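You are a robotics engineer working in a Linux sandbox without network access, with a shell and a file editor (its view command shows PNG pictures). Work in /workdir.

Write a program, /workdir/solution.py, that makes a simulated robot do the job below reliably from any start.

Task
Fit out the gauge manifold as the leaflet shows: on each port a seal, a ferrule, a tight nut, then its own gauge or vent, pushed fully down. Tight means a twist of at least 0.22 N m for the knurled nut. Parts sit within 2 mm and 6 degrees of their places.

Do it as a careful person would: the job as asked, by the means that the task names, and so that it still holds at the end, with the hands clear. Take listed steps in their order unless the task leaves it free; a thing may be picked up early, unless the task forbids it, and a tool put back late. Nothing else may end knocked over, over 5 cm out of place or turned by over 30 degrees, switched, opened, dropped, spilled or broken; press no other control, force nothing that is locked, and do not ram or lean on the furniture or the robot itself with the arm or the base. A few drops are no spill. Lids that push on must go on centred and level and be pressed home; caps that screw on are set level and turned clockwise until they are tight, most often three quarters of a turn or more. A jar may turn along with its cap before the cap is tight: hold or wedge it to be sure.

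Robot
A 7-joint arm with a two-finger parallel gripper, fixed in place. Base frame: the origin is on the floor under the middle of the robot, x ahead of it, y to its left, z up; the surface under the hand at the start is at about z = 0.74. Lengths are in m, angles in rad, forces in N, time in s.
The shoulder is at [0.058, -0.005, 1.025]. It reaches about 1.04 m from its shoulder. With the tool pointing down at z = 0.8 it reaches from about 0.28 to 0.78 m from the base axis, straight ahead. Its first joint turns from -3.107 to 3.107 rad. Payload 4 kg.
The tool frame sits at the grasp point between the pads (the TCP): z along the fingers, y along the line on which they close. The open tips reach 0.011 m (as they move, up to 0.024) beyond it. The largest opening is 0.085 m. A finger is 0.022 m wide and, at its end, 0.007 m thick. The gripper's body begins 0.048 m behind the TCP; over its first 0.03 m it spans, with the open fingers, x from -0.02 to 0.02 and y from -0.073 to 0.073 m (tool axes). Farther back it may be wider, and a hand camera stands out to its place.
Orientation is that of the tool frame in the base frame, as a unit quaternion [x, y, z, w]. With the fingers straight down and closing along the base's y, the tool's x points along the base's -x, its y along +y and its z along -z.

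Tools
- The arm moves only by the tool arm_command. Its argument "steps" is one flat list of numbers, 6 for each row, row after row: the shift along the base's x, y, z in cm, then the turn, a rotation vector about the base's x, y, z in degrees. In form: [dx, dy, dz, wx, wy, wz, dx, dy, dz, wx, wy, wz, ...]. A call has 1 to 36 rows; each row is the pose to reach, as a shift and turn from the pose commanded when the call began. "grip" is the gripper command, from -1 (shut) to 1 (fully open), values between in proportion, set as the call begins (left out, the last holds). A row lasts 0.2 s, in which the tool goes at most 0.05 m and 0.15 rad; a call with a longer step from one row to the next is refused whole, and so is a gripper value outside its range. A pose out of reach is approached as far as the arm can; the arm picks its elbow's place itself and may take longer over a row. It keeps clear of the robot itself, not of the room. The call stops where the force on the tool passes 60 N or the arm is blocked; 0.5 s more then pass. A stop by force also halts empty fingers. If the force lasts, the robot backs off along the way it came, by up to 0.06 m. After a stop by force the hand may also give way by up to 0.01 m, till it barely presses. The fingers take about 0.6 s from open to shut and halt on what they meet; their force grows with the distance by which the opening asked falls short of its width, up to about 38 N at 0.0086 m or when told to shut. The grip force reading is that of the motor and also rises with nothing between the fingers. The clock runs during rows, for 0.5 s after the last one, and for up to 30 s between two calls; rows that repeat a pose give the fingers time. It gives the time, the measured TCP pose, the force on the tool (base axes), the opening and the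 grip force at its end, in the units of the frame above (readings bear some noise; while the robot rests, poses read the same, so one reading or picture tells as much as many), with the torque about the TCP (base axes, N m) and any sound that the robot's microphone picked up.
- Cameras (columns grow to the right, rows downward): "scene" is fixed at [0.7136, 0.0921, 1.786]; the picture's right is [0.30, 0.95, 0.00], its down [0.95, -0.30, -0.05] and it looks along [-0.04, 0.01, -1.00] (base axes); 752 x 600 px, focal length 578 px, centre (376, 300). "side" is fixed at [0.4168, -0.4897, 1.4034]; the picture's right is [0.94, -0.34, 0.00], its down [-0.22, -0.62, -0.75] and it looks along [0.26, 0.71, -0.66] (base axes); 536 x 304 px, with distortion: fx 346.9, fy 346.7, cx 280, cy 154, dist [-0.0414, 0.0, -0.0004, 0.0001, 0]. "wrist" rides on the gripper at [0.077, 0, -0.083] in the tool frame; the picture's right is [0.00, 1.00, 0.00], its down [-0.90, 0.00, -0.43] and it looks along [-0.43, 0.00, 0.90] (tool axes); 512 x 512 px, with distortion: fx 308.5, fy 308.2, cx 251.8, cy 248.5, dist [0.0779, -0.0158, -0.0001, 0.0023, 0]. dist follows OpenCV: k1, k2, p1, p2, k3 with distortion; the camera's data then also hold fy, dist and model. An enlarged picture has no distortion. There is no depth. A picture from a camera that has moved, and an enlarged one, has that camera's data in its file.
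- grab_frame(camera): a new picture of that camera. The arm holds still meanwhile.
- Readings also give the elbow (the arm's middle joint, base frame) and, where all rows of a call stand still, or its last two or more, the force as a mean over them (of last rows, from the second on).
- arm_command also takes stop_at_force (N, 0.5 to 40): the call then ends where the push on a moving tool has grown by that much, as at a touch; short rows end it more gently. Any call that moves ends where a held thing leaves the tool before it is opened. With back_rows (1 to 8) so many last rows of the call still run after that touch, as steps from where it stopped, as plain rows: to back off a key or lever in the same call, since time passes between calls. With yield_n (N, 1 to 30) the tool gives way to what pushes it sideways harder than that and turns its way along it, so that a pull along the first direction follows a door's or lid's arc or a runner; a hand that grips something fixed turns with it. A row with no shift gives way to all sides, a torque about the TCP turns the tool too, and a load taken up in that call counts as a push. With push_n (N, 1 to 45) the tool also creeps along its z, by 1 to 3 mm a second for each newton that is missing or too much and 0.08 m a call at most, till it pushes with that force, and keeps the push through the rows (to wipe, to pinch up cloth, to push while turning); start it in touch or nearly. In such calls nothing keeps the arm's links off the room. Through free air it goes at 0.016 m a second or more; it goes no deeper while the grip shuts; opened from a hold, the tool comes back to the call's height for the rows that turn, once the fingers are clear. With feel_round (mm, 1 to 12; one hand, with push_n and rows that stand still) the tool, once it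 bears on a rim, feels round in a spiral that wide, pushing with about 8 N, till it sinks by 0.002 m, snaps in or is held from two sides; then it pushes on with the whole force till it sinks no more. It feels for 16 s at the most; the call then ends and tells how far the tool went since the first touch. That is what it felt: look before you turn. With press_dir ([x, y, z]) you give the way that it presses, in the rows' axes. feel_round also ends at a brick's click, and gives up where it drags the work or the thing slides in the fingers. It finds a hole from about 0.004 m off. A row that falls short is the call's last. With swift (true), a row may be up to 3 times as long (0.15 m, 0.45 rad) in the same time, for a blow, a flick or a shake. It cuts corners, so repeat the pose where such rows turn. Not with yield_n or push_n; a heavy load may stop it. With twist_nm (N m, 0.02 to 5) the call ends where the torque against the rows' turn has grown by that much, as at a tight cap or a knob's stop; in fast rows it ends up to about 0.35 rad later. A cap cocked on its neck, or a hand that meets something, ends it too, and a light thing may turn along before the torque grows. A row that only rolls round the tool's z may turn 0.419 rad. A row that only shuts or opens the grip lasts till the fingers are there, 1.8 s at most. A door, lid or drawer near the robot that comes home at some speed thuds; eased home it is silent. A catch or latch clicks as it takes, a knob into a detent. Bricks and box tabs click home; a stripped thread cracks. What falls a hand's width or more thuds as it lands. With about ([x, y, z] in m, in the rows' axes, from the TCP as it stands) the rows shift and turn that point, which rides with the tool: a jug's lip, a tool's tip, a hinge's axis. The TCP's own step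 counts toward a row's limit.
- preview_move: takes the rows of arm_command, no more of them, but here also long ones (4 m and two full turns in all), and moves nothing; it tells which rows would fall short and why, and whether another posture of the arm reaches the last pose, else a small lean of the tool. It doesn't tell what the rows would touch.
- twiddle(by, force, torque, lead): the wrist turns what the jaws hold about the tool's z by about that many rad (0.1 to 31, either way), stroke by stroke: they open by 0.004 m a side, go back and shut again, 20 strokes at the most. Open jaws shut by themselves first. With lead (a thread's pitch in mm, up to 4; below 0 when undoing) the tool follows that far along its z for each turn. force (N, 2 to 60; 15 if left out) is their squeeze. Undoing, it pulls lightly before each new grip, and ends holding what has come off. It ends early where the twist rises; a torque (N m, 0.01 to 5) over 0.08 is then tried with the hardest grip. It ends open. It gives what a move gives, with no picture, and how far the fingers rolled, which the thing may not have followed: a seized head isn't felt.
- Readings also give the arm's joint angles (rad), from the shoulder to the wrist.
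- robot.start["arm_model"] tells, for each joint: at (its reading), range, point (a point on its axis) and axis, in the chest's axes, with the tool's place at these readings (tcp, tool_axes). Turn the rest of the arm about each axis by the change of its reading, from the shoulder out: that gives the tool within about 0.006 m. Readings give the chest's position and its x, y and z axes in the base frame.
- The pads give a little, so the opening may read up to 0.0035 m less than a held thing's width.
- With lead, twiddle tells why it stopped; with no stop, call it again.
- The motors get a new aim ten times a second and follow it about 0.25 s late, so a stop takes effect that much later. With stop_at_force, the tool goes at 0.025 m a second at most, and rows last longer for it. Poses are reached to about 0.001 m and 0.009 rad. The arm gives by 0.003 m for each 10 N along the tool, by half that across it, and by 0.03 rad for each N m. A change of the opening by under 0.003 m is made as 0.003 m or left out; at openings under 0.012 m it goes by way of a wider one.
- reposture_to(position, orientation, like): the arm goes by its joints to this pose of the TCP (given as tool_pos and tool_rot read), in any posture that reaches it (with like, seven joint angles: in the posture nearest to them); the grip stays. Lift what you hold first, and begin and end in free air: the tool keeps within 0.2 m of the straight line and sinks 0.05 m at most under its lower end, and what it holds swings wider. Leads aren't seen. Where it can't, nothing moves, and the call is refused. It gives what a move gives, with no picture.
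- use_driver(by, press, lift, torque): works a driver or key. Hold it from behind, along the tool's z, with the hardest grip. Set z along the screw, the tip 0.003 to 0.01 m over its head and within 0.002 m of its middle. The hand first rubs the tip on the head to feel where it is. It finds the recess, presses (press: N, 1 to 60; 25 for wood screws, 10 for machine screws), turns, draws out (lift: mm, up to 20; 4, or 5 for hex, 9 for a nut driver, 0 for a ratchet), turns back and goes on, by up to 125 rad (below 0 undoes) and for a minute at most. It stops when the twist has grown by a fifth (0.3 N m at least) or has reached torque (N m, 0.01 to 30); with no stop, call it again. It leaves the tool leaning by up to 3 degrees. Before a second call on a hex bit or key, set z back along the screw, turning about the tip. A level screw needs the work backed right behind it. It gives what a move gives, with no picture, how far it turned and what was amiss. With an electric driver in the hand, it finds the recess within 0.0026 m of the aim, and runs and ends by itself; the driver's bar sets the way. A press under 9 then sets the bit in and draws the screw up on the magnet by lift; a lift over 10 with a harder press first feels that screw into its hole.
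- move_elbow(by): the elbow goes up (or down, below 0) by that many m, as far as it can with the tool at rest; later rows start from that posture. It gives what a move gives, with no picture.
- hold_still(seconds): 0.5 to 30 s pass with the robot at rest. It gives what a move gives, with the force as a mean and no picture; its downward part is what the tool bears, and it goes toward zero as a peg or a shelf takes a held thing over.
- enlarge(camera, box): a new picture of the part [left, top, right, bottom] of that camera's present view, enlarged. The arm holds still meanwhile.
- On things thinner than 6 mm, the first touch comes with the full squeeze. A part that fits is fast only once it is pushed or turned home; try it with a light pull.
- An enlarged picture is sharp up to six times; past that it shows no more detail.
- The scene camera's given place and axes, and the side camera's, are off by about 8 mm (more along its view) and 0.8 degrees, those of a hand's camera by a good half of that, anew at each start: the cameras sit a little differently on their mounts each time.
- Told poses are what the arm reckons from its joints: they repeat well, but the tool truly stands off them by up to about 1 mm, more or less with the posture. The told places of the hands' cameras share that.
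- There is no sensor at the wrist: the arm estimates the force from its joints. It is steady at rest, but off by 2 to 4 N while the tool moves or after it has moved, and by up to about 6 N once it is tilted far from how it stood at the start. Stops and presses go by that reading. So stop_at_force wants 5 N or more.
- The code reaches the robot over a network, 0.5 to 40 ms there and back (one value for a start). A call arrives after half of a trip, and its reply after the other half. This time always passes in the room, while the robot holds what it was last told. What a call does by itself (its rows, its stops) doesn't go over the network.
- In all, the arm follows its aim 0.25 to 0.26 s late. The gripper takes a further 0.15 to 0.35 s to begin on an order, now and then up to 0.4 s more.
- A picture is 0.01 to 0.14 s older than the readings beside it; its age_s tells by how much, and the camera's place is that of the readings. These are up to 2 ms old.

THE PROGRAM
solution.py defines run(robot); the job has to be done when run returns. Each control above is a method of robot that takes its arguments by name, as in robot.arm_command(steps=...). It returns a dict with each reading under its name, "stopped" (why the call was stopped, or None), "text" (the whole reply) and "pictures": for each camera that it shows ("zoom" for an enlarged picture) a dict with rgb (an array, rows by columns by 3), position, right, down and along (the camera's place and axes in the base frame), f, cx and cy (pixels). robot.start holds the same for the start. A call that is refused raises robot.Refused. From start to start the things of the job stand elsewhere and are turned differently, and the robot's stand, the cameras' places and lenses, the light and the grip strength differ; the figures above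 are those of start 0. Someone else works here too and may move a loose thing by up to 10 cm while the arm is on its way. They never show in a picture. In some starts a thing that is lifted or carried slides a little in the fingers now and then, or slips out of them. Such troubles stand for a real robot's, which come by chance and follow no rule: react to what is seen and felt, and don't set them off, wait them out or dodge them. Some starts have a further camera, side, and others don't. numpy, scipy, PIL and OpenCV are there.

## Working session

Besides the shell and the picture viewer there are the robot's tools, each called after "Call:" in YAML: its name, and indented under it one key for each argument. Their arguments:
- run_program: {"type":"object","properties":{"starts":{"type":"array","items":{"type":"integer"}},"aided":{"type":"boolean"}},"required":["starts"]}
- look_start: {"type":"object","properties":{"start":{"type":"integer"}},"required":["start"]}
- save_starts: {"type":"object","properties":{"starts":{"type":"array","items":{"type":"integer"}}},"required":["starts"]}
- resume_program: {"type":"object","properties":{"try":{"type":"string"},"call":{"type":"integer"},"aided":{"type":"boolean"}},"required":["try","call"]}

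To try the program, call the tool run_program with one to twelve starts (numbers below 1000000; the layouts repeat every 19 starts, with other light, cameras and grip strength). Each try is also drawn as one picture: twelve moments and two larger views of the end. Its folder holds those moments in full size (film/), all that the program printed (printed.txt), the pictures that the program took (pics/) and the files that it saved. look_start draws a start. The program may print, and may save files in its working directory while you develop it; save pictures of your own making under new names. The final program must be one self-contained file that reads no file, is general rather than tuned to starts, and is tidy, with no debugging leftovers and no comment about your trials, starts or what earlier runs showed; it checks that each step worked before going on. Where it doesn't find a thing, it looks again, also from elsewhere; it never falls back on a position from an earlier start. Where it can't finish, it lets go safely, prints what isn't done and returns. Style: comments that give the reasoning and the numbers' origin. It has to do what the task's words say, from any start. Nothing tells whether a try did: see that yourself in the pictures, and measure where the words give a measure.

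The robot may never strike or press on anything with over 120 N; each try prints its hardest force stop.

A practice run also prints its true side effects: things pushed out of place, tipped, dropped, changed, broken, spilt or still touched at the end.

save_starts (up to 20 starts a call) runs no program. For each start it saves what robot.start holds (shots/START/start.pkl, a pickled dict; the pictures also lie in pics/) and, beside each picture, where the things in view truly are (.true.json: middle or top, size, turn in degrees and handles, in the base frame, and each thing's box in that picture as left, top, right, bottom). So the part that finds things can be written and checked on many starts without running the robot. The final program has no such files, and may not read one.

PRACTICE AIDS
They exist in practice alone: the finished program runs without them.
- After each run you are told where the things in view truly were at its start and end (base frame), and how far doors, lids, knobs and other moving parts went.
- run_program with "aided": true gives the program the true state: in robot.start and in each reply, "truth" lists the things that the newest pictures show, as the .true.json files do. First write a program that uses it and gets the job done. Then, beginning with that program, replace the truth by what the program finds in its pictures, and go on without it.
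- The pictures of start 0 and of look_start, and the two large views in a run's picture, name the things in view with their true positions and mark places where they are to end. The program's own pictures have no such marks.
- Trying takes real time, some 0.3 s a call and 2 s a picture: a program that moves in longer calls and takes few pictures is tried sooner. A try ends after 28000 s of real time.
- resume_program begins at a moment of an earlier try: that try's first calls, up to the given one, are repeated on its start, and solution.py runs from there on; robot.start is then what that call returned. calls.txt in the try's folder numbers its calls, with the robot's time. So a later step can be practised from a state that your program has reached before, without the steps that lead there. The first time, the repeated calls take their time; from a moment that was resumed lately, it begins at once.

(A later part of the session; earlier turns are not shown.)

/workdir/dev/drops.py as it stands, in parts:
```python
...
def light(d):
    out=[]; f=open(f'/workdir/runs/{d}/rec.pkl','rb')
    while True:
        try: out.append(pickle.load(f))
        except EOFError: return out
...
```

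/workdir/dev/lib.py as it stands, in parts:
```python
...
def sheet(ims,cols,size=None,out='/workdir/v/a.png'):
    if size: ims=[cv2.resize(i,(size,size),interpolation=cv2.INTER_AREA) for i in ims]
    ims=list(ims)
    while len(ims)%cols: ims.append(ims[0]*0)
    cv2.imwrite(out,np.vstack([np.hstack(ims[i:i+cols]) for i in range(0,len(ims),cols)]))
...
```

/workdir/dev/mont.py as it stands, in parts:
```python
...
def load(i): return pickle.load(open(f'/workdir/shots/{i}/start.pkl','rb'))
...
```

```bash
cd /workdir; cat dev/lg.sh dev/calls.py dev/ds.py; echo; head -c 5000 runs/039_start90/log.txt | cut -c1-330
```

```text
#!/bin/bash
# lg.sh RUN a b [width]
awk -v a=$2 -v b=$3 '{n=substr($1,2,length($1)-2)+0; if(n>=a&&n<=b) print}' /workdir/runs/$1/log.txt | grep -v "\] travel\|\] things\|\] stroke" | cut -c1-${4:-200}
import sys; sys.path.insert(0,'dev')
from drops import *
R=light(sys.argv[1])
for i in range(int(sys.argv[2]),int(sys.argv[3])+1):
    n,kw,o=R[i]
    if n=='enlarge': print(i,n); continue
    st=np.array(kw.get('steps',[0]*6)).reshape(-1,6)
    print(i,n,len(st),st[-1].round(1),{k:v for k,v in kw.items() if k not in('steps','like','orientation')},'t',o.get('time_s'),o.get('tool_pos'),'w',o.get('width'),'F',o.get('ft_force'),'q',np.round(o.get('joint angles',0),2),(o.get('stopped') or o.get('refused') or '')[:60])
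    if len(sys.argv)>4: print(st.round(2)); print(o['text'][-500:])
import sys; sys.path.insert(0,'dev')
from lib import *
d=sys.argv[1]; a,b=int(sys.argv[2]),int(sys.argv[3]); size=int(sys.argv[4]) if len(sys.argv)>4 else 240
fs=[f for f in sorted(glob.glob(f'runs/{d}/d*.jpg')) if a<=int(f[-8:-4])<=b]
sheet([cv2.imread(f) for f in fs],min(len(fs),1200//size),size)

[3] travel 0.125 err [ 0.6769  0.5406 -0.275 ] q [ 0.19  0.44 -0.04  1.4   0.03  0.86 -0.02] [ 0.22  0.44  0.    1.41 -0.    0.85  0.  ]
[6] travel 0.125 err [ 0.4025  0.6722 -0.1592] q [ 0.2   0.58 -0.04  1.64  0.04  0.49 -0.04] [ 0.22  0.57  0.    1.64  0.    0.49 -0.  ]
[9] travel 0.125 err [ 0.1351 -0.1036  0.5078] q [-0.17  1.04 -0.59  0.77  0.16  1.44  1.6 ] [ 0.02  0.97  0.    0.79 -0.34  1.46  1.82]
[12] travel 0.125 err [-0.1369  0.1801  0.1078] q [ 0.45  0.95  0.39  0.88  0.04  1.39 -1.69] [ 0.3   0.93  0.    0.87  0.35  1.42 -1.84]
[15] travel 0.125 err [ 0.0107 -0.2245  0.37  ] q [ 0.09  0.91  0.02  0.83 -0.01  1.41 -0.51] [ 0.09  0.91  0.    0.82  0.    1.41 -0.51]
[18] travel 0.125 err [ 0.3433  0.204  -0.051 ] q [-0.88  0.82 -0.78  1.67 -0.18  0.49  1.28] [-0.41  0.67  0.    1.69 -1.02  0.77  1.93]
[21] travel 0.155 err [-0.0681  0.1016  0.262 ] q [ 0.06  0.92 -0.08  1.01  0.07  1.21 -0.13] [ 0.1   0.92  0.    1.01  0.    1.21 -0.1 ]
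[22] descend [-0.0681 -0.2984  2.662 ] [-2.  -0.8  4. ] 
[23] touch -3.338
[23] cal [   3.31   -0.57    6.24   -4.34    1.      4.12  685.17   60.5   740.   1570.4 ] miss [-0.  -0.   0.1  0.  -0.  -0.1 -0.1 -0.1  0.1 -0.1  0.1 -0.2  0.   0.3  0.   0.2 -0.  -0.1 -0.  -0.3 -0.   0.1 -0.1  0.3]
[24] travel 0.125 err [-0.0301 -0.1294 -0.1072] q [-0.3   0.19 -0.01  1.73  0.    0.59  0.  ] [-0.29  0.19  0.    1.73  0.    0.59 -0.  ]
[26] ridges [(91, 0.3), (-180, 0.41)]
[26] board 0.7082
[27] travel 0.125 err [-0.1871 -0.2649 -0.2362] q [-0.05  0.19 -0.17  1.55  0.05  0.84 -0.04] [ 0.1   0.18  0.    1.55  0.    0.85 -0.  ]
[29] travel 0.125 err [ 0.2015  0.866  -0.3072] q [ 0.32  0.36 -0.29  1.52  0.2   0.65 -0.15] [0.52 0.34 0.   1.52 0.   0.65 0.  ]
[30] rack 1.112 [0.6939 0.3598 0.74  ]
[30] leaflet 0.8205 [ 0.8334 -0.0323  0.74  ] -89.02
[30] things nut(0.561 -0.260 1.50) nut(0.750 -0.144 1.50) ferrule(0.567 0.089 0.63)
[30] things ferrule(0.567 0.089 0.63) vent fi(0.640 0.265 0.85) cold ca(0.749 0.149 0.85) thermal(0.544 0.256 0.77) nut(0.750 -0.143 1.50) nut(0.560 -0.260 1.50) nut(0.469 -0.274 0.84) ferrule(0.580 0.350 1.25) ferrule(0.853 0.237 1.19)
[30] things ferrule(0.567 0.089 0.63) vent fi(0.640 0.265 0.85) thermal(0.544 0.256 0.77) nut(0.750 -0.143 1.50) nut(0.560 -0.260 1.50) nut(0.469 -0.274 0.84) ferrule(0.580 0.350 1.25) cold ca(0.750 0.149 0.85) thermoc(0.559 0.422 0.78) ferrule(0.853 0.238 1.32)
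[31] travel 0.125 err [ 0.6102 -0.7474 -0.1987] q [-0.01  0.65 -0.18  1.2   0.14  0.92 -0.09] [ 0.09  0.64  0.    1.2  -0.    0.92  0.  ]
[32] things ferrule(0.567 0.089 0.63) vent fi(0.640 0.265 0.85) thermal(0.544 0.256 0.77) nut(0.560 -0.260 1.50) nut(0.469 -0.274 0.84) ferrule(0.580 0.350 1.25) thermoc(0.559 0.422 0.78) cold ca(0.749 0.149 0.89) nut(0.751 -0.143 1.50) ferrule(0.854 0.237 1.40)
[33] strays seal [(array([ 0.6233, -0.193 ,  0.74  ]), -97, np.False_), (array([ 0.6263, -0.1311,  0.74  ]), -97, np.False_), (array([ 0.7089, -0.0293,  0.7672]), -89, np.True_)]
[34] strays seal [(array([ 0.623 , -0.1936,  0.74  ]), -107, np.False_), (array([ 0.6265, -0.1374,  0.74  ]), -173, np.True_)]
[35] strays seal [(array([ 0.626 , -0.1319,  0.74  ]), -98, np.False_)]
[36] strays seal []
[37] strays ferrule []
[38] strays nut []
[39] travel 0.125 err [-0.7174 -0.0838 -0.3987] q [-0.35  0.56 -0.08  1.35  0.05  0.86 -0.03] [-0.29  0.55  0.    1.35  0.    0.86 -0.  ]
[40] things ferrule(0.567 0.089 0.63) vent fi(0.640 0.265 0.85) thermal(0.544 0.256 0.77) nut(0.469 -0.274 0.84) ferrule(0.580 0.350 1.25) thermoc(0.559 0.422 0.78) cold ca(0.749 0.149 0.89) ferrule(0.854 0.237 1.40) nut(0.750 -0.143 1.50) nut(0.563 -0.261 1.28)
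[41] strays seal []
[42] strays ferrule []
[43] strays nut []
[44] travel 0.125 err [-0.0156  0.4632  0.0013] q [ 0.41  0.74 -0.25  1.03  0.22  1.01 -0.13] [ 0.52  0.72  0.    1.04 -0.    1.    0.  ]
[45] things ferrule(0.567 0.089 0.63) vent fi(0.640 0.265 0.85) thermal(0.544 0.256 0.77) nut(0.469 -0.274 0.84) ferrule(0.580 0.350 1.25) cold ca(0.749 0.149 0.89) nut(0.750 -0.143 1.50) nut(0.563 -0.261 1.28) thermoc(0.558 0.423 0.88) ferrule(0.853 0.238 1.39)
[46] strays seal [(array([0.5045, 0.2632, 0.74  ]), -150, np.True_), (array([0.6868, 0.1142, 0.8158]), -13, np.True_), (array([0.6774, 0.1205, 0.8039]), -105, np.True_), (array([0.6836, 0.201 , 0.8098]), 16, np.True_), (array([0.6555, 0.6366, 0.74  ]), -5, np.True_)]
[47] strays seal []
[48] strays seal []
[49] strays seal []
[50] strays seal []
[51] strays seal []
[52] strays ferrule []
[53] strays nut []
[54] travel 0.125 err [-0.1668 -0.1158  0.3013] q [-0.04  0.18 -0.18  1.92  0.05  0.66 -0.05] [ 0.13  0.17  0.    1.93  0.    0.66 -0.  ]
[55] things vent fi(0.640 0.265 0.85) thermal(0.544 0.256 0.77) nut(0.469 -0.274 0.84) ferrule(0.580 0.350 1.25) cold ca(0.749 0.149 0.89) nut(0.563 -0.261 1.28) thermoc(0.558 0.423 0.88) ferrule(0.853 0.238 1.39) nut(0.494 -0.151 1.50) nut(0.752 -0.144 1.40) nut(0.541 0.314 0.81) ferrule(0.519 0.056 1.41) ferrule(0.569 0.090 1.
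[56] strays seal [
```

```bash
cd /workdir; python3 dev/calls.py 039_start90 20 24; grep -h "touch\|ridges\| board" runs/039_*/log.txt | cut -c1-100; ls runs/039_start90 | grep -v "^[pd]0\|^[pd][12]\|state"; cat runs/039_start90/printed.txt | head
```

```text
20 enlarge
21 arm_command 16 [  3.8  11.7  -3.7 -15.1  38.  -41.5] {'grip': -1} t 36.4 [0.6851, 0.0606, 0.8598] w 0.0 F [0.4, -0.2, -0.8] q [ 0.06  0.92 -0.08  1.01  0.07  1.21 -0.13] 
22 arm_command 25 [ 0.  -0.  -4.6  0.  -0.   0. ] {'stop_at_force': 15} t 41.9 [0.6851, 0.0602, 0.8162] w 0.0 F [-2.0, -0.8, 4.0] q [ 0.06  0.97 -0.07  1.06  0.07  1.11 -0.14] 
23 arm_command 6 [0.  0.  4.5 0.  0.  0. ] {} t 43.6 [0.6853, 0.0603, 0.8593] w 0.0 F [-0.4, -0.6, -0.2] q [ 0.06  0.92 -0.07  1.01  0.06  1.21 -0.13] 
24 arm_command 11 [ -9.4 -22.2  22.   -5.3 -35.7 -16.3] {} t 46.5 [0.5916, -0.1613, 1.0798] w 0.0 F [0.1, -0.1, 0.1] q [-0.3   0.19 -0.01  1.73  0.    0.59  0.  ] 
[23] touch -3.037
[26] ridges [(52, 0.06), (146, 2.04)]
[26] board 1.238
[23] touch -4.835
[26] ridges [(82, -0.1), (172, 2.48)]
[26] board 1.274
[23] touch -3.936
[26] ridges [(101, -0.05), (-169, 2.37)]
[26] board 1.004
[23] touch -3.738
[26] ridges [(104, 0.01), (-166, 2.37)]
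[26] board 1.162
[23] touch -3.137
[26] ridges [(87, -0.05), (177, 2.41)]
[26] board 1.279
[23] touch -3.337
[26] ridges [(67, 0.08), (157, 2.03)]
[26] board 1.285
[23] touch -3.637
[26] ridges [(81, -0.03), (171, 2.52)]
[26] board 1.262
[23] touch -3.236
[26] ridges [(122, 0.02), (-148, 2.66)]
[26] board 1.132
[23] touch -3.737
[26] ridges [(100, 0.04), (-166, 2.37)]
[26] board 1.179
[23] touch -3.438
[26] ridges [(109, 0.05), (-164, 2.01)]
[26] board 1.25
[23] touch -3.338
[26] ridges [(91, 0.3), (-180, 0.41)]
[26] board 0.7082
[23] touch -3.138
[26] ridges [(78, 1.87), (168, 1.94)]
[26] board 0.9133
calls.txt
film
film.png
fits.pkl
log.txt
pics
printed.txt
rec.pkl
solution.py
Not done on port 1 from the end cap: seal, ferrule, nut, tightening, vent fitting
Not done on port 2 from the end cap: seal, ferrule, nut, tightening, cold cathode gauge
Not done on port 3 from the end cap: seal, ferrule, nut, tightening, thermocouple gauge
Not done on port 4 from the end cap: seal, ferrule, nut, tightening, thermal gauge
calls 2854 wall 2606
```

```bash
cd /workdir; cat dev/lib.py; python3 - <<'E'
import sys; sys.path.insert(0,'dev')
from lib import *
sheet([cv2.imread(f'runs/039_start90/p{n:04d}_zoom.jpg') for n in (25,26,28,34)],2,600)
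E
```

```text
import sys,json,time,pickle,glob,os
def log(*a): pass
def src(*names): return ''.join(open('/workdir/dev/src/%s.py'%n).read() for n in names)
import numpy as np, cv2
np.set_printoptions(precision=3,suppress=True,linewidth=200)
def recs(d):
    out=[]; f=open(f'/workdir/runs/{d}/rec.pkl','rb')
    while True:
        try: n,kw,o=pickle.load(f)
        except EOFError: break
        for p in (o.get('pictures') or {}).values():
            if isinstance(p['rgb'],str): p['rgb']=cv2.imread(f'/workdir/runs/{d}/'+p['rgb'])[:,:,::-1]
            elif p['rgb'] is not None: p['rgb']=cv2.imdecode(p['rgb'],1)
        out.append((n,kw,o))
    return out
def truth(i): return json.load(open(f'/workdir/shots/{i%19}/pics/000_scene.true.json'))['things']
def dots(im,v,P,col=(0,0,255),r=1):
    for u in v.pixels(P): cv2.circle(im,(int(round(u[0])),int(round(u[1]))),r,col,-1) if r else cv2.rectangle(im,(int(round(u[0])),int(round(u[1]))),(int(round(u[0])),int(round(u[1]))),col)
def bgr(v): return v.rgb[:,:,::-1].copy()
def sheet(ims,cols,size=None,out='/workdir/v/a.png'):
    if size: ims=[cv2.resize(i,(size,size),interpolation=cv2.INTER_AREA) for i in ims]
    ims=list(ims)
    while len(ims)%cols: ims.append(ims[0]*0)
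    cv2.imwrite(out,np.vstack([np.hstack(ims[i:i+cols]) for i in range(0,len(ims),cols)]))
PAL=np.array([(142,130,68),(255,255,255),(0,0,0),(0,220,255),(0,0,255),(255,0,0),(0,200,0),(255,0,255),(90,90,90)],np.uint8)
def bench_of(G, path):
    S=eval(open(path).read()); P=lambda p: p and G['Pose'](np.array(p[0]), np.array(p[1])); N={s.name:s for s in G['RINGS']+G['GAUGES']}
    m,*rest=map(P,S['poses']); b=G['Bench'](m); b.rack,b.board,b.leaflet=rest
    b.things=[G['Thing'](N[n],P(p),s) for n,p,s in S['things']]; b.fitted=[[N[n] for n in x] for x in S['fitted']]; b.spots=np.array(S.get('spots',b.spots))
    return b,np.array(S['mount'])
```

View /workdir/v/a.png

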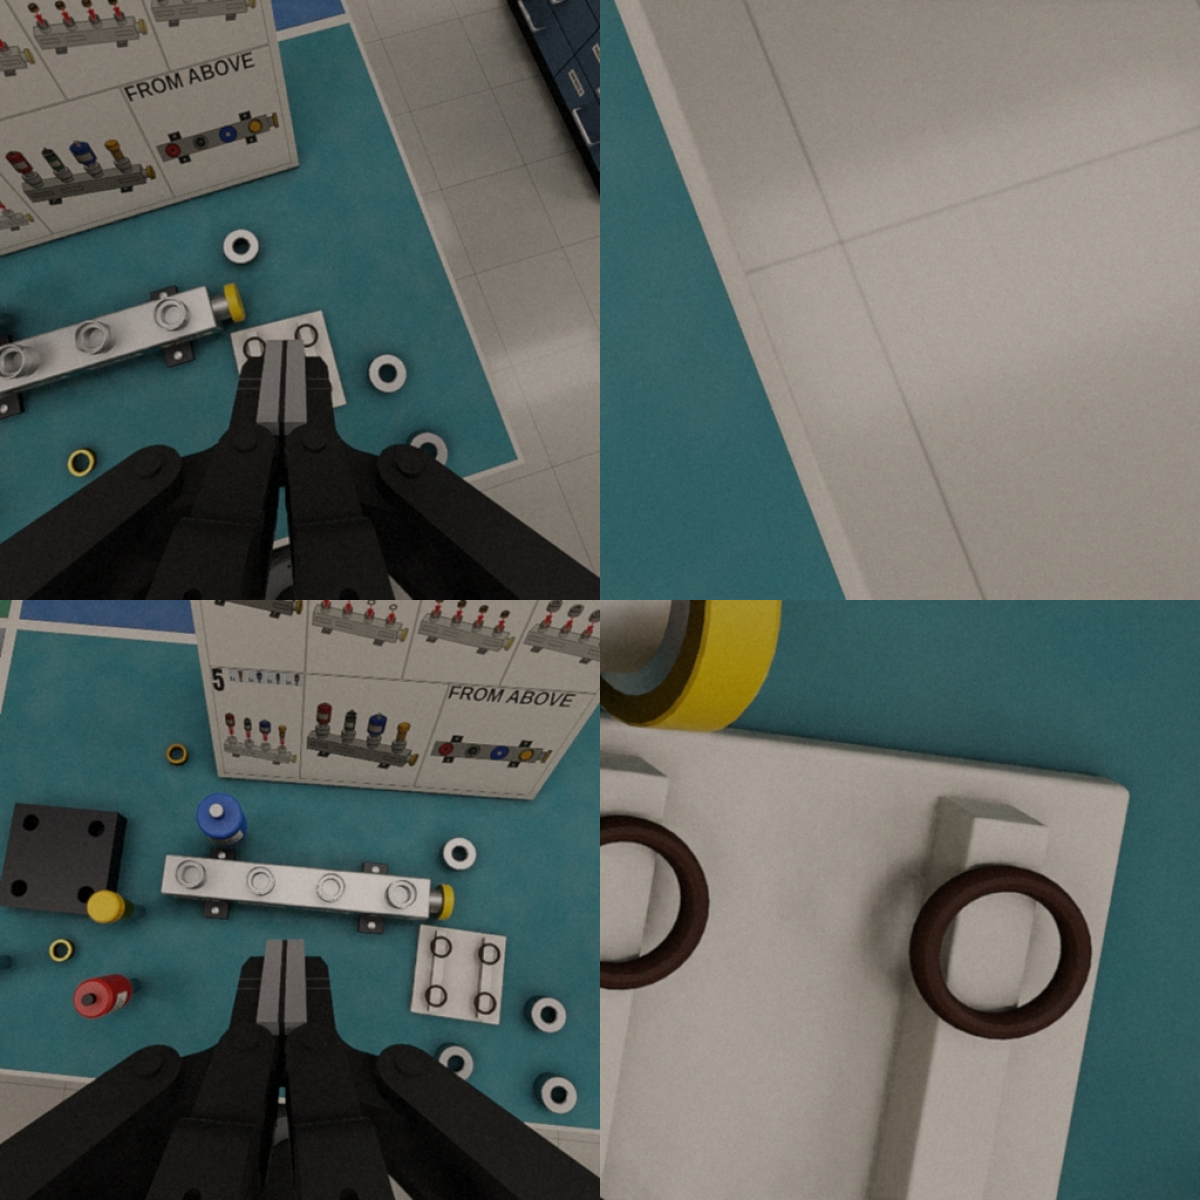

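```bash
cd /workdir; for r in runs/039_*; do echo $r $(grep -h "touch" $r/log.txt | cut -d' ' -f3) '|' $(grep -h "\] push " $r/log.txt | cut -d' ' -f3-4) '| short' $(grep -h "\] short " $r/log.txt | cut -d' ' -f3 | head -8); grep -h -B1 "touch" $r/log.txt | head -1 | cut -c1-140; done; grep -h -B1 "\] push " runs/039_start58/log.txt | cut -c1-200
```

```text
runs/039_start58 -3.037 | 0.7628 0.7628 0.9628 0.8628 | short -0.3213 -0.536 0.4067 -0.4217 -0.05113 0.3163 0.3606 0.2477
[22] descend [0.4632 0.5749 2.9626] [-1.2  0.3  5.6] 
runs/039_start59 -4.835 | -1.235 -1.235 12.37 felt -1.135 -0.9346 | short -1.194 -0.7838 -1.115 -1.039 0.1413 0.3399 0.0783 -0.008062
[22] descend [0.2406 0.2376 1.1654] [-0.4 -0.5  3.4] 
runs/039_start61 -3.936 | -0.03606 -0.03606 0.06394 -0.03606 | short -0.7945 -0.2771 -0.1798 -0.5829 0.4814 0.559 0.006465 0.2136
[22] descend [0.1589 0.0711 2.0639] [-1.7 -0.2  4.7] 
runs/039_start67 -3.738 | 0.3621 0.1621 0.3621 0.1621 | short -0.7494 -0.5884 -0.5897 -0.4405 0.2844 -0.2299 0.09407 0.2601
[22] descend [0.1087 0.6256 2.2621] [-2.4 -0.8  5.1] 
runs/039_start68 -3.137 | 0.5632 0.5632 0.4632 0.6632 | short 0.1347 -0.4395 -0.6502 0.4407 0.1968 -0.3447 0.05493 -0.003114
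[22] descend [ 0.1451 -0.2836  2.8631] [-3.2  0.3  4.9] 
runs/039_start70 -3.337 | 0.2628 0.06282 0.2628 0.3628 | short -0.3886 -0.3662 0.004736 0.5696 0.3365 0.2452 0.06428 0.1864
[22] descend [0.1015 0.125  2.6628] [-0.8 -0.5  3.9] 
runs/039_start72 -3.637 | 0.3635 0.06348 0.4635 | short -0.3935 0.06893 0.5068 0.357 0.7216 0.409 -0.4235 -0.4275
[22] descend [0.5353 0.0678 2.3635] [-1.1  0.4  3.9] 
runs/039_start73 -3.236 | 0.8638 0.9638 0.8638 0.8638 | short -0.3316 -0.819 0.2069 0.4706 -0.2376 0.2057 0.06931 0.7272
[22] descend [0.1428 0.0199 2.7638] [-1.8 -0.6  6.9] 
runs/039_start74 -3.737 | 0.2629 0.1629 0.2629 0.2629 | short -0.53 -0.118 -0.1025 -0.7948 -0.3511 0.4195 -0.9912 -0.07291
[22] descend [-0.1984  0.3855  2.2629] [-1.8  0.4  5. ] 
runs/039_start88 -3.438 | 0.5616 0.6616 0.5616 0.4616 | short 0.5987 1.58 -0.6139 0.869 0.3316 0.6033 0.1488 0.7211
[22] descend [ 0.6518 -0.0827  2.5616] [-2.2 -1.   7.9] 
runs/039_start90 -3.338 | | short
[22] descend [-0.0681 -0.2984  2.662 ] [-2.  -0.8  4. ] 
runs/039_start94 -3.138 | 0.662 0.662 0.662 1.062 | short -0.002454 0.8674 0.3469 0.9155 -0.1874 -0.1571 -0.05169 0.3132
[22] descend [-0.1731 -0.1016  2.862 ] [-0.8 -0.6  6.2] 
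[407] descend [0.3878 0.1073 6.7628] [-1.5 -2.  10.8] 
[407] push 0.7628
--
[427] descend [0.2331 0.1323 6.7628] [-2.7 -0.9 13.1] 
[427] push 0.7628
--
[447] descend [0.3514 0.5323 6.9628] [ 0.2 -1.1 12.9] 
[447] push 0.9628
--
[467] descend [0.4446 0.3823 6.8628] [-1.3 -0.1 11.4] 
[467] push 0.8628
```

```bash
cd /workdir; python3 -c "
import json
for t in json.load(open('shots/0/pics/000_scene.true.json'))['things']: print({k:v for k,v in t.items() if k!='box'})" | cut -c1-260 | head -30
```

```text
{'name': 'rubber seal', 'centre': [0.741, -0.128, 0.757], 'size': [0.028, 0.028, 0.004], 'yaw': -98.0, 'tilt': 0, 'foot_top_z': [0.755, 0.759]}
{'name': 'brass ferrule', 'centre': [0.728, 0.135, 0.745], 'size': [0.028, 0.028, 0.01], 'yaw': 113.0, 'tilt': 0, 'foot_top_z': [0.74, 0.75]}
{'name': 'thermal gauge', 'centre': [0.585, 0.206, 0.794], 'size': [0.04, 0.04, 0.108], 'yaw': 79.0, 'tilt': 0, 'foot_top_z': [0.74, 0.848]}
{'name': 'rubber seal', 'centre': [0.749, -0.069, 0.757], 'size': [0.028, 0.028, 0.004], 'yaw': -98.0, 'tilt': 0, 'foot_top_z': [0.755, 0.759]}
{'name': 'brass ferrule', 'centre': [0.511, 0.061, 0.745], 'size': [0.028, 0.028, 0.01], 'yaw': -15.0, 'tilt': 0, 'foot_top_z': [0.74, 0.75]}
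{'name': 'thermocouple gauge', 'centre': [0.634, 0.291, 0.793], 'size': [0.032, 0.032, 0.105], 'yaw': 178.0, 'tilt': 0, 'foot_top_z': [0.74, 0.845]}
{'name': 'rubber seal', 'centre': [0.682, -0.12, 0.757], 'size': [0.028, 0.028, 0.004], 'yaw': -98.0, 'tilt': 0, 'foot_top_z': [0.755, 0.759]}
{'name': 'brass ferrule', 'centre': [0.571, 0.437, 0.745], 'size': [0.028, 0.028, 0.01], 'yaw': 134.0, 'tilt': 0, 'foot_top_z': [0.74, 0.75]}
{'name': 'cold cathode gauge', 'centre': [0.795, 0.562, 0.795], 'size': [0.05, 0.05, 0.11], 'yaw': -150.0, 'tilt': 0, 'foot_top_z': [0.74, 0.85]}
{'name': 'rubber seal', 'centre': [0.69, -0.061, 0.757], 'size': [0.028, 0.028, 0.004], 'yaw': -98.0, 'tilt': 0, 'foot_top_z': [0.755, 0.759]}
{'name': 'brass ferrule', 'centre': [0.554, 0.274, 0.745], 'size': [0.028, 0.028, 0.01], 'yaw': 85.0, 'tilt': 0, 'foot_top_z': [0.74, 0.75]}
{'name': 'vent fitting', 'centre': [0.812, 0.394, 0.786], 'size': [0.034, 0.034, 0.092], 'yaw': 4.0, 'tilt': 0, 'foot_top_z': [0.74, 0.832]}
{'name': 'knurled nut', 'centre': [0.581, 0.083, 0.749], 'size': [0.041, 0.041, 0.018], 'yaw': 25.0, 'tilt': 0, 'foot_top_z': [0.74, 0.758]}
{'name': 'knurled nut', 'centre': [0.777, 0.028, 0.749], 'size': [0.041, 0.041, 0.018], 'yaw': -146.0, 'tilt': 0, 'foot_top_z': [0.74, 0.758]}
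{'name': 'knurled nut', 'centre': [0.786, 0.149, 0.749], 'size': [0.041, 0.041, 0.018], 'yaw': -101.0, 'tilt': 0, 'foot_top_z': [0.74, 0.758]}
{'name': 'knurled nut', 'centre': [0.575, -0.137, 0.749], 'size': [0.041, 0.041, 0.018], 'yaw': -13.0, 'tilt': 0, 'foot_top_z': [0.74, 0.758]}
```

```bash
cd /workdir; dev/lg.sh 039_start72 110 240 250; python3 dev/drops.py 039 2>&1 | cut -c1-220 | grep -A3 "start72"
```

```text
[110] measure seal [ 0.6772 -0.1319  0.755 ] [-1.3125 -0.2813  0.    ] 3.03 
[111] descend [-0.4217 -0.0488 -0.3931] [-1.   1.7  2.2] 
[112] grip 0.0128 34.4 [-1.1  2.   2.4]
[115] hold seal w 0.0128 [ 0.55 -0.12  0.  ] 2.705 | [ 0.45 -0.14  0.  ] pitch 1.016 2.812 tilt 0.118 TRUE [-0.  -0.6  0.1] tilt 4
[116] port 3 port [-0.075  0.175  0.   ] 4.679
[118] descend [-0.2992  0.2266  0.5   ] [-2.2  2.4  2.6] 
[123] seal 0 0
[123] inspect seal None
[125] seal 0 0
[125] inspect seal None
[128] strays seal [(array([ 0.7433, -0.1309,  0.751 ]), -7, np.True_), (array([0.709 , 0.2019, 0.7705]), -87, np.True_)]
[129] strays seal []
[130] strays seal []
[133] strays seal [(array([ 0.4384, -0.0714,  0.74  ]), -103, np.True_), (array([ 0.4738, -0.0196,  0.74  ]), 167, np.True_), (array([ 0.4488, -0.1757,  0.74  ]), -12, np.True_), (array([ 0.6756, -0.0534,  0.7948]), -180, np.True_)]
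[134] strays seal []
[135] strays seal []
[136] strays seal []
[137] strays seal []
[140] strays seal [(array([0.6548, 0.6011, 0.74  ]), -6, np.True_)]
[141] strays seal [(array([0.6482, 0.5513, 0.74  ]), -76, np.True_)]
[144] strays seal [(array([0.273 , 0.1049, 0.74  ]), -80, np.True_), (array([0.3058, 0.0289, 0.74  ]), -162, np.True_), (array([0.2863, 0.1265, 0.74  ]), -156, np.True_), (array([0.6605, 0.0178, 0.7717]), -89, np.True_), (array([0.6607, 0.1979, 0.771
[145] strays seal []
[146] strays seal []
[147] strays seal []
[148] strays seal []
[149] strays seal []
[152] strays seal [(array([ 0.5983, -0.1948,  0.74  ]), 56, np.True_), (array([ 0.733, -0.277,  0.74 ]), 58, np.True_), (array([0.709 , 0.0025, 0.7705]), -90, np.True_), (array([0.7095, 0.1859, 0.7717]), -90, np.True_)]
[153] strays seal []
[154] strays seal []
[155] strays seal []
[156] strays seal []
[159] strays seal [(array([0.521 , 0.3186, 0.74  ]), -40, np.True_), (array([0.7089, 0.212 , 0.7693]), -90, np.True_), (array([0.7086, 0.0369, 0.7693]), -91, np.True_)]
[160] strays seal []
[161] strays seal []
[162] strays seal []
[165] strays seal [(array([0.5712, 0.2854, 0.74  ]), 39, np.True_), (array([0.6609, 0.6858, 0.74  ]), 1, np.True_)]
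[166] strays seal []
[167] strays seal []
[170] strays seal [(array([0.2409, 0.335 , 0.74  ]), -40, np.True_)]
[171] strays seal []
[174] strays seal [(array([ 0.2411, -0.1641,  0.74  ]), 161, np.True_), (array([ 0.2261, -0.2008,  0.74  ]), -30, np.True_), (array([ 0.6592, -0.0525,  0.7497]), -65, np.True_)]
[175] strays seal []
[176] strays seal []
[177] strays seal []
[180] strays seal [(array([ 0.5952, -0.1374,  0.74  ]), -22, np.True_), (array([ 0.5444, -0.2866,  0.74  ]), -21, np.True_)]
[181] strays seal []
[182] strays seal []
[182] search [] [('seal', array([0.6482, 0.5513, 0.742 ]))]
[184] strays seal []
[184] TROUBLE there is no seal where one seemed to be
[188] seal 0 0
[188] inspect seal None
[191] strays seal [(array([0.5051, 0.1434, 0.74  ]), -164, np.True_), (array([ 0.7423, -0.1336,  0.7473]), -10, np.True_), (array([0.7088, 0.2018, 0.7693]), -88, np.True_)]
[192] strays seal []
[193] strays seal []
[194] strays seal []
[197] strays seal [(array([ 0.4475, -0.1758,  0.74  ]), -12, np.True_)]
[198] strays seal []
[201] strays seal [(array([0.6542, 0.6011, 0.74  ]), -5, np.True_)]
[202] strays seal []
[205] strays seal [(array([0.2697, 0.1038, 0.74  ]), -77, np.True_), (array([0.3029, 0.0285, 0.74  ]), -159, np.True_), (array([ 0.3356, -0.0274,  0.74  ]), 14, np.True_), (array([0.6609, 0.197 , 0.7705]), -90, np.True_)]
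[206] strays seal []
[207] strays seal []
[208] strays seal []
[209] strays seal []
[212] strays seal [(array([0.7091, 0.0045, 0.7693]), -89, np.True_), (array([0.7095, 0.1868, 0.7705]), -90, np.True_)]
[213] strays seal []
[214] strays seal []
[217] strays seal [(array([0.5186, 0.3204, 0.74  ]), 141, np.True_), (array([0.7088, 0.2114, 0.7693]), -90, np.True_), (array([0.7087, 0.0296, 0.7717]), -90, np.True_)]
[218] strays seal []
[219] strays seal []
[220] strays seal []
[223] strays seal [(array([0.4712, 0.3691, 0.74  ]), -53, np.True_)]
[224] strays seal []
[227] strays seal [(array([0.241, 0.337, 0.74 ]), -36, np.True_)]
[228] strays seal []
[231] strays seal [(array([ 0.6593, -0.0486,  0.7473]), -65, np.True_)]
[232] strays seal []
[235] strays seal [(array([ 0.5465, -0.2869,  0.74  ]), -21, np.True_)]
[236] strays seal []
[236] search ['seal'] []
[236] TROUBLE no loose seal is to be seen
[240] seal 0 0
[240] inspect seal None
```

```bash
cd /workdir; cat dev/drops.py | head -40; python3 dev/calls.py 039_start72 116 122 | cut -c1-250; python3 - <<'E'
import sys; sys.path.insert(0,'dev')
from drops import *
R=light('039_start72')
for i in range(114,128):
    o=R[i][2]
    print(i,R[i][0],[(t['centre'],t['tilt']) for t in o.get('truth') or [] if 'seal' in t['name'] and t['centre'][1]>0.1])
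from lib import *
sheet([cv2.imread(f'runs/039_start72/p{n:04d}_zoom.jpg') for n in (115,116,123,128,144,159)],3,500)
E
```

```text
import sys; sys.path.insert(0,'dev')
import pickle,glob,os,numpy as np,re
np.set_printoptions(precision=3,suppress=True,linewidth=200)
def light(d):
    out=[]; f=open(f'/workdir/runs/{d}/rec.pkl','rb')
    while True:
        try: out.append(pickle.load(f))
        except EOFError: return out
if __name__=='__main__':
  for run in [r[5:] for a in sys.argv[1:] for r in sorted(glob.glob(f'runs/{a}*')) if os.path.exists(r+'/rec.pkl')]:
    R=light(run)
    for i,(n,kw,o) in enumerate(R):
        if o.get('stopped') and 'left the tool' in o['stopped']:
            g=max(j for j in range(i) if R[j][0]=='arm_command' and 'grip' in R[j][1] and len(R[j][1]['steps'])==6)
            p0=np.array(R[g][2]['tool_pos'])
            name=[m for m in re.findall(r'\[(\d+)\] measure (\w+)',open(f'runs/{run}/log.txt').read()) if int(m[0])<=i][-1][1]
            def T(j): return [t for t in R[j][2].get('truth') or [] if name in t['name'] and 'board' not in t['name'] and not (name=='thermal' and 'couple' in t['name'])]
            before=[np.array(t['centre']) for j in range(max(0,g-40),g) for t in T(j) if np.linalg.norm(np.array(t['centre'])-p0)>0.06]
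            print(run,i,name,'t %.1f'%(o['time_s']-R[g][2]['time_s']),'calls',i-g,'from',p0,'to',np.array(o['tool_pos']),'w',R[g][2]['width'],R[g][2]['gripper_force'],'->',o['width'],o['stopped'][:17])
            seen=None
            for j in range(i,min(i+9,len(R))):
                now=[(t['centre'],t.get('tilt')) for t in T(j) if all(np.linalg.norm(b-t['centre'])>0.003 for b in before)]
                if now and now!=seen: print('      ',j,now); seen=now
116 enlarge
117 arm_command 7 [ 4.1  0.1 -3.9 -0.1 -0.  -1.3] {} t 181.4 [0.6855, 0.2297, 0.8617] w 0.0128 F [-0.4, 1.8, 0.5] q [ 0.36  1.03  0.03  0.77 -0.02  1.34 -0.34] 
118 arm_command 14 [-0.  -0.  -2.2 -0.  -0.   0. ] {'stop_at_force': 7} t 184.8 [0.6852, 0.2298, 0.8403] w 0.0128 F [-2.2, 2.4, 2.6] q [ 0.36  1.04  0.03  0.8  -0.02  1.29 -0.34] 
119 arm_command 1 [0 0 0 0 0 0] {'grip': -0.6752941176470588} t 186.3 [0.6853, 0.2297, 0.8403] w 0.0137 F [-0.7, -0.6, 2.0] q [ 0.36  1.04  0.03  0.8  -0.02  1.29 -0.34] 
120 arm_command 1 [0 0 0 0 0 0] {'grip': -0.15294117647058825} t 187.4 [0.6859, 0.23, 0.8393] w 0.0367 F [-1.8, 0.7, 0.5] q [ 0.36  1.05  0.03  0.8  -0.02  1.29 -0.34] 
121 arm_command 7 [-0.  -0.   6.1 -0.  -0.1  0.1] {} t 189.4 [0.6855, 0.2297, 0.901] w 0.0367 F [-1.8, 0.4, -0.3] q [ 0.36  1.    0.03  0.7  -0.02  1.44 -0.34] 
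122 arm_command 6 [ -2.4  -0.9  -0.3   3.5 -19.7  20. ] {} t 191.2 [0.6615, 0.2211, 0.8981] w 0.0367 F [-0.3, 1.5, 1.6] q [ 0.32  0.69 -0.06  1.43  0.06  0.68 -0.04] 
114 arm_command [([0.685, 0.149, 0.811], 0), ([0.645, 0.229, 0.88], 4)]
115 enlarge [([0.685, 0.149, 0.811], 0), ([0.645, 0.229, 0.88], 4)]
116 enlarge [([0.685, 0.149, 0.811], 0), ([0.645, 0.229, 0.88], 4)]
117 arm_command [([0.685, 0.149, 0.811], 0), ([0.686, 0.23, 0.842], 4)]
118 arm_command [([0.685, 0.149, 0.811], 0), ([0.685, 0.23, 0.82], 4)]
119 arm_command [([0.685, 0.149, 0.811], 0), ([0.648, 0.142, 0.769], 88)]
120 arm_command [([0.685, 0.149, 0.811], 0), ([0.653, 0.132, 0.753], 113)]
121 arm_command [([0.685, 0.149, 0.811], 0), ([0.653, 0.132, 0.753], 113)]
122 arm_command [([0.685, 0.149, 0.811], 0), ([0.653, 0.132, 0.753], 113)]
123 enlarge [([0.685, 0.149, 0.811], 0), ([0.653, 0.132, 0.753], 113)]
124 arm_command [([0.685, 0.149, 0.811], 0), ([0.653, 0.132, 0.753], 113)]
125 enlarge [([0.685, 0.149, 0.811], 0), ([0.653, 0.132, 0.753], 113)]
126 arm_command [([0.685, 0.149, 0.811], 0), ([0.653, 0.132, 0.753], 113)]
127 enlarge [([0.685, 0.149, 0.811], 0), ([0.653, 0.132, 0.753], 113)]
```

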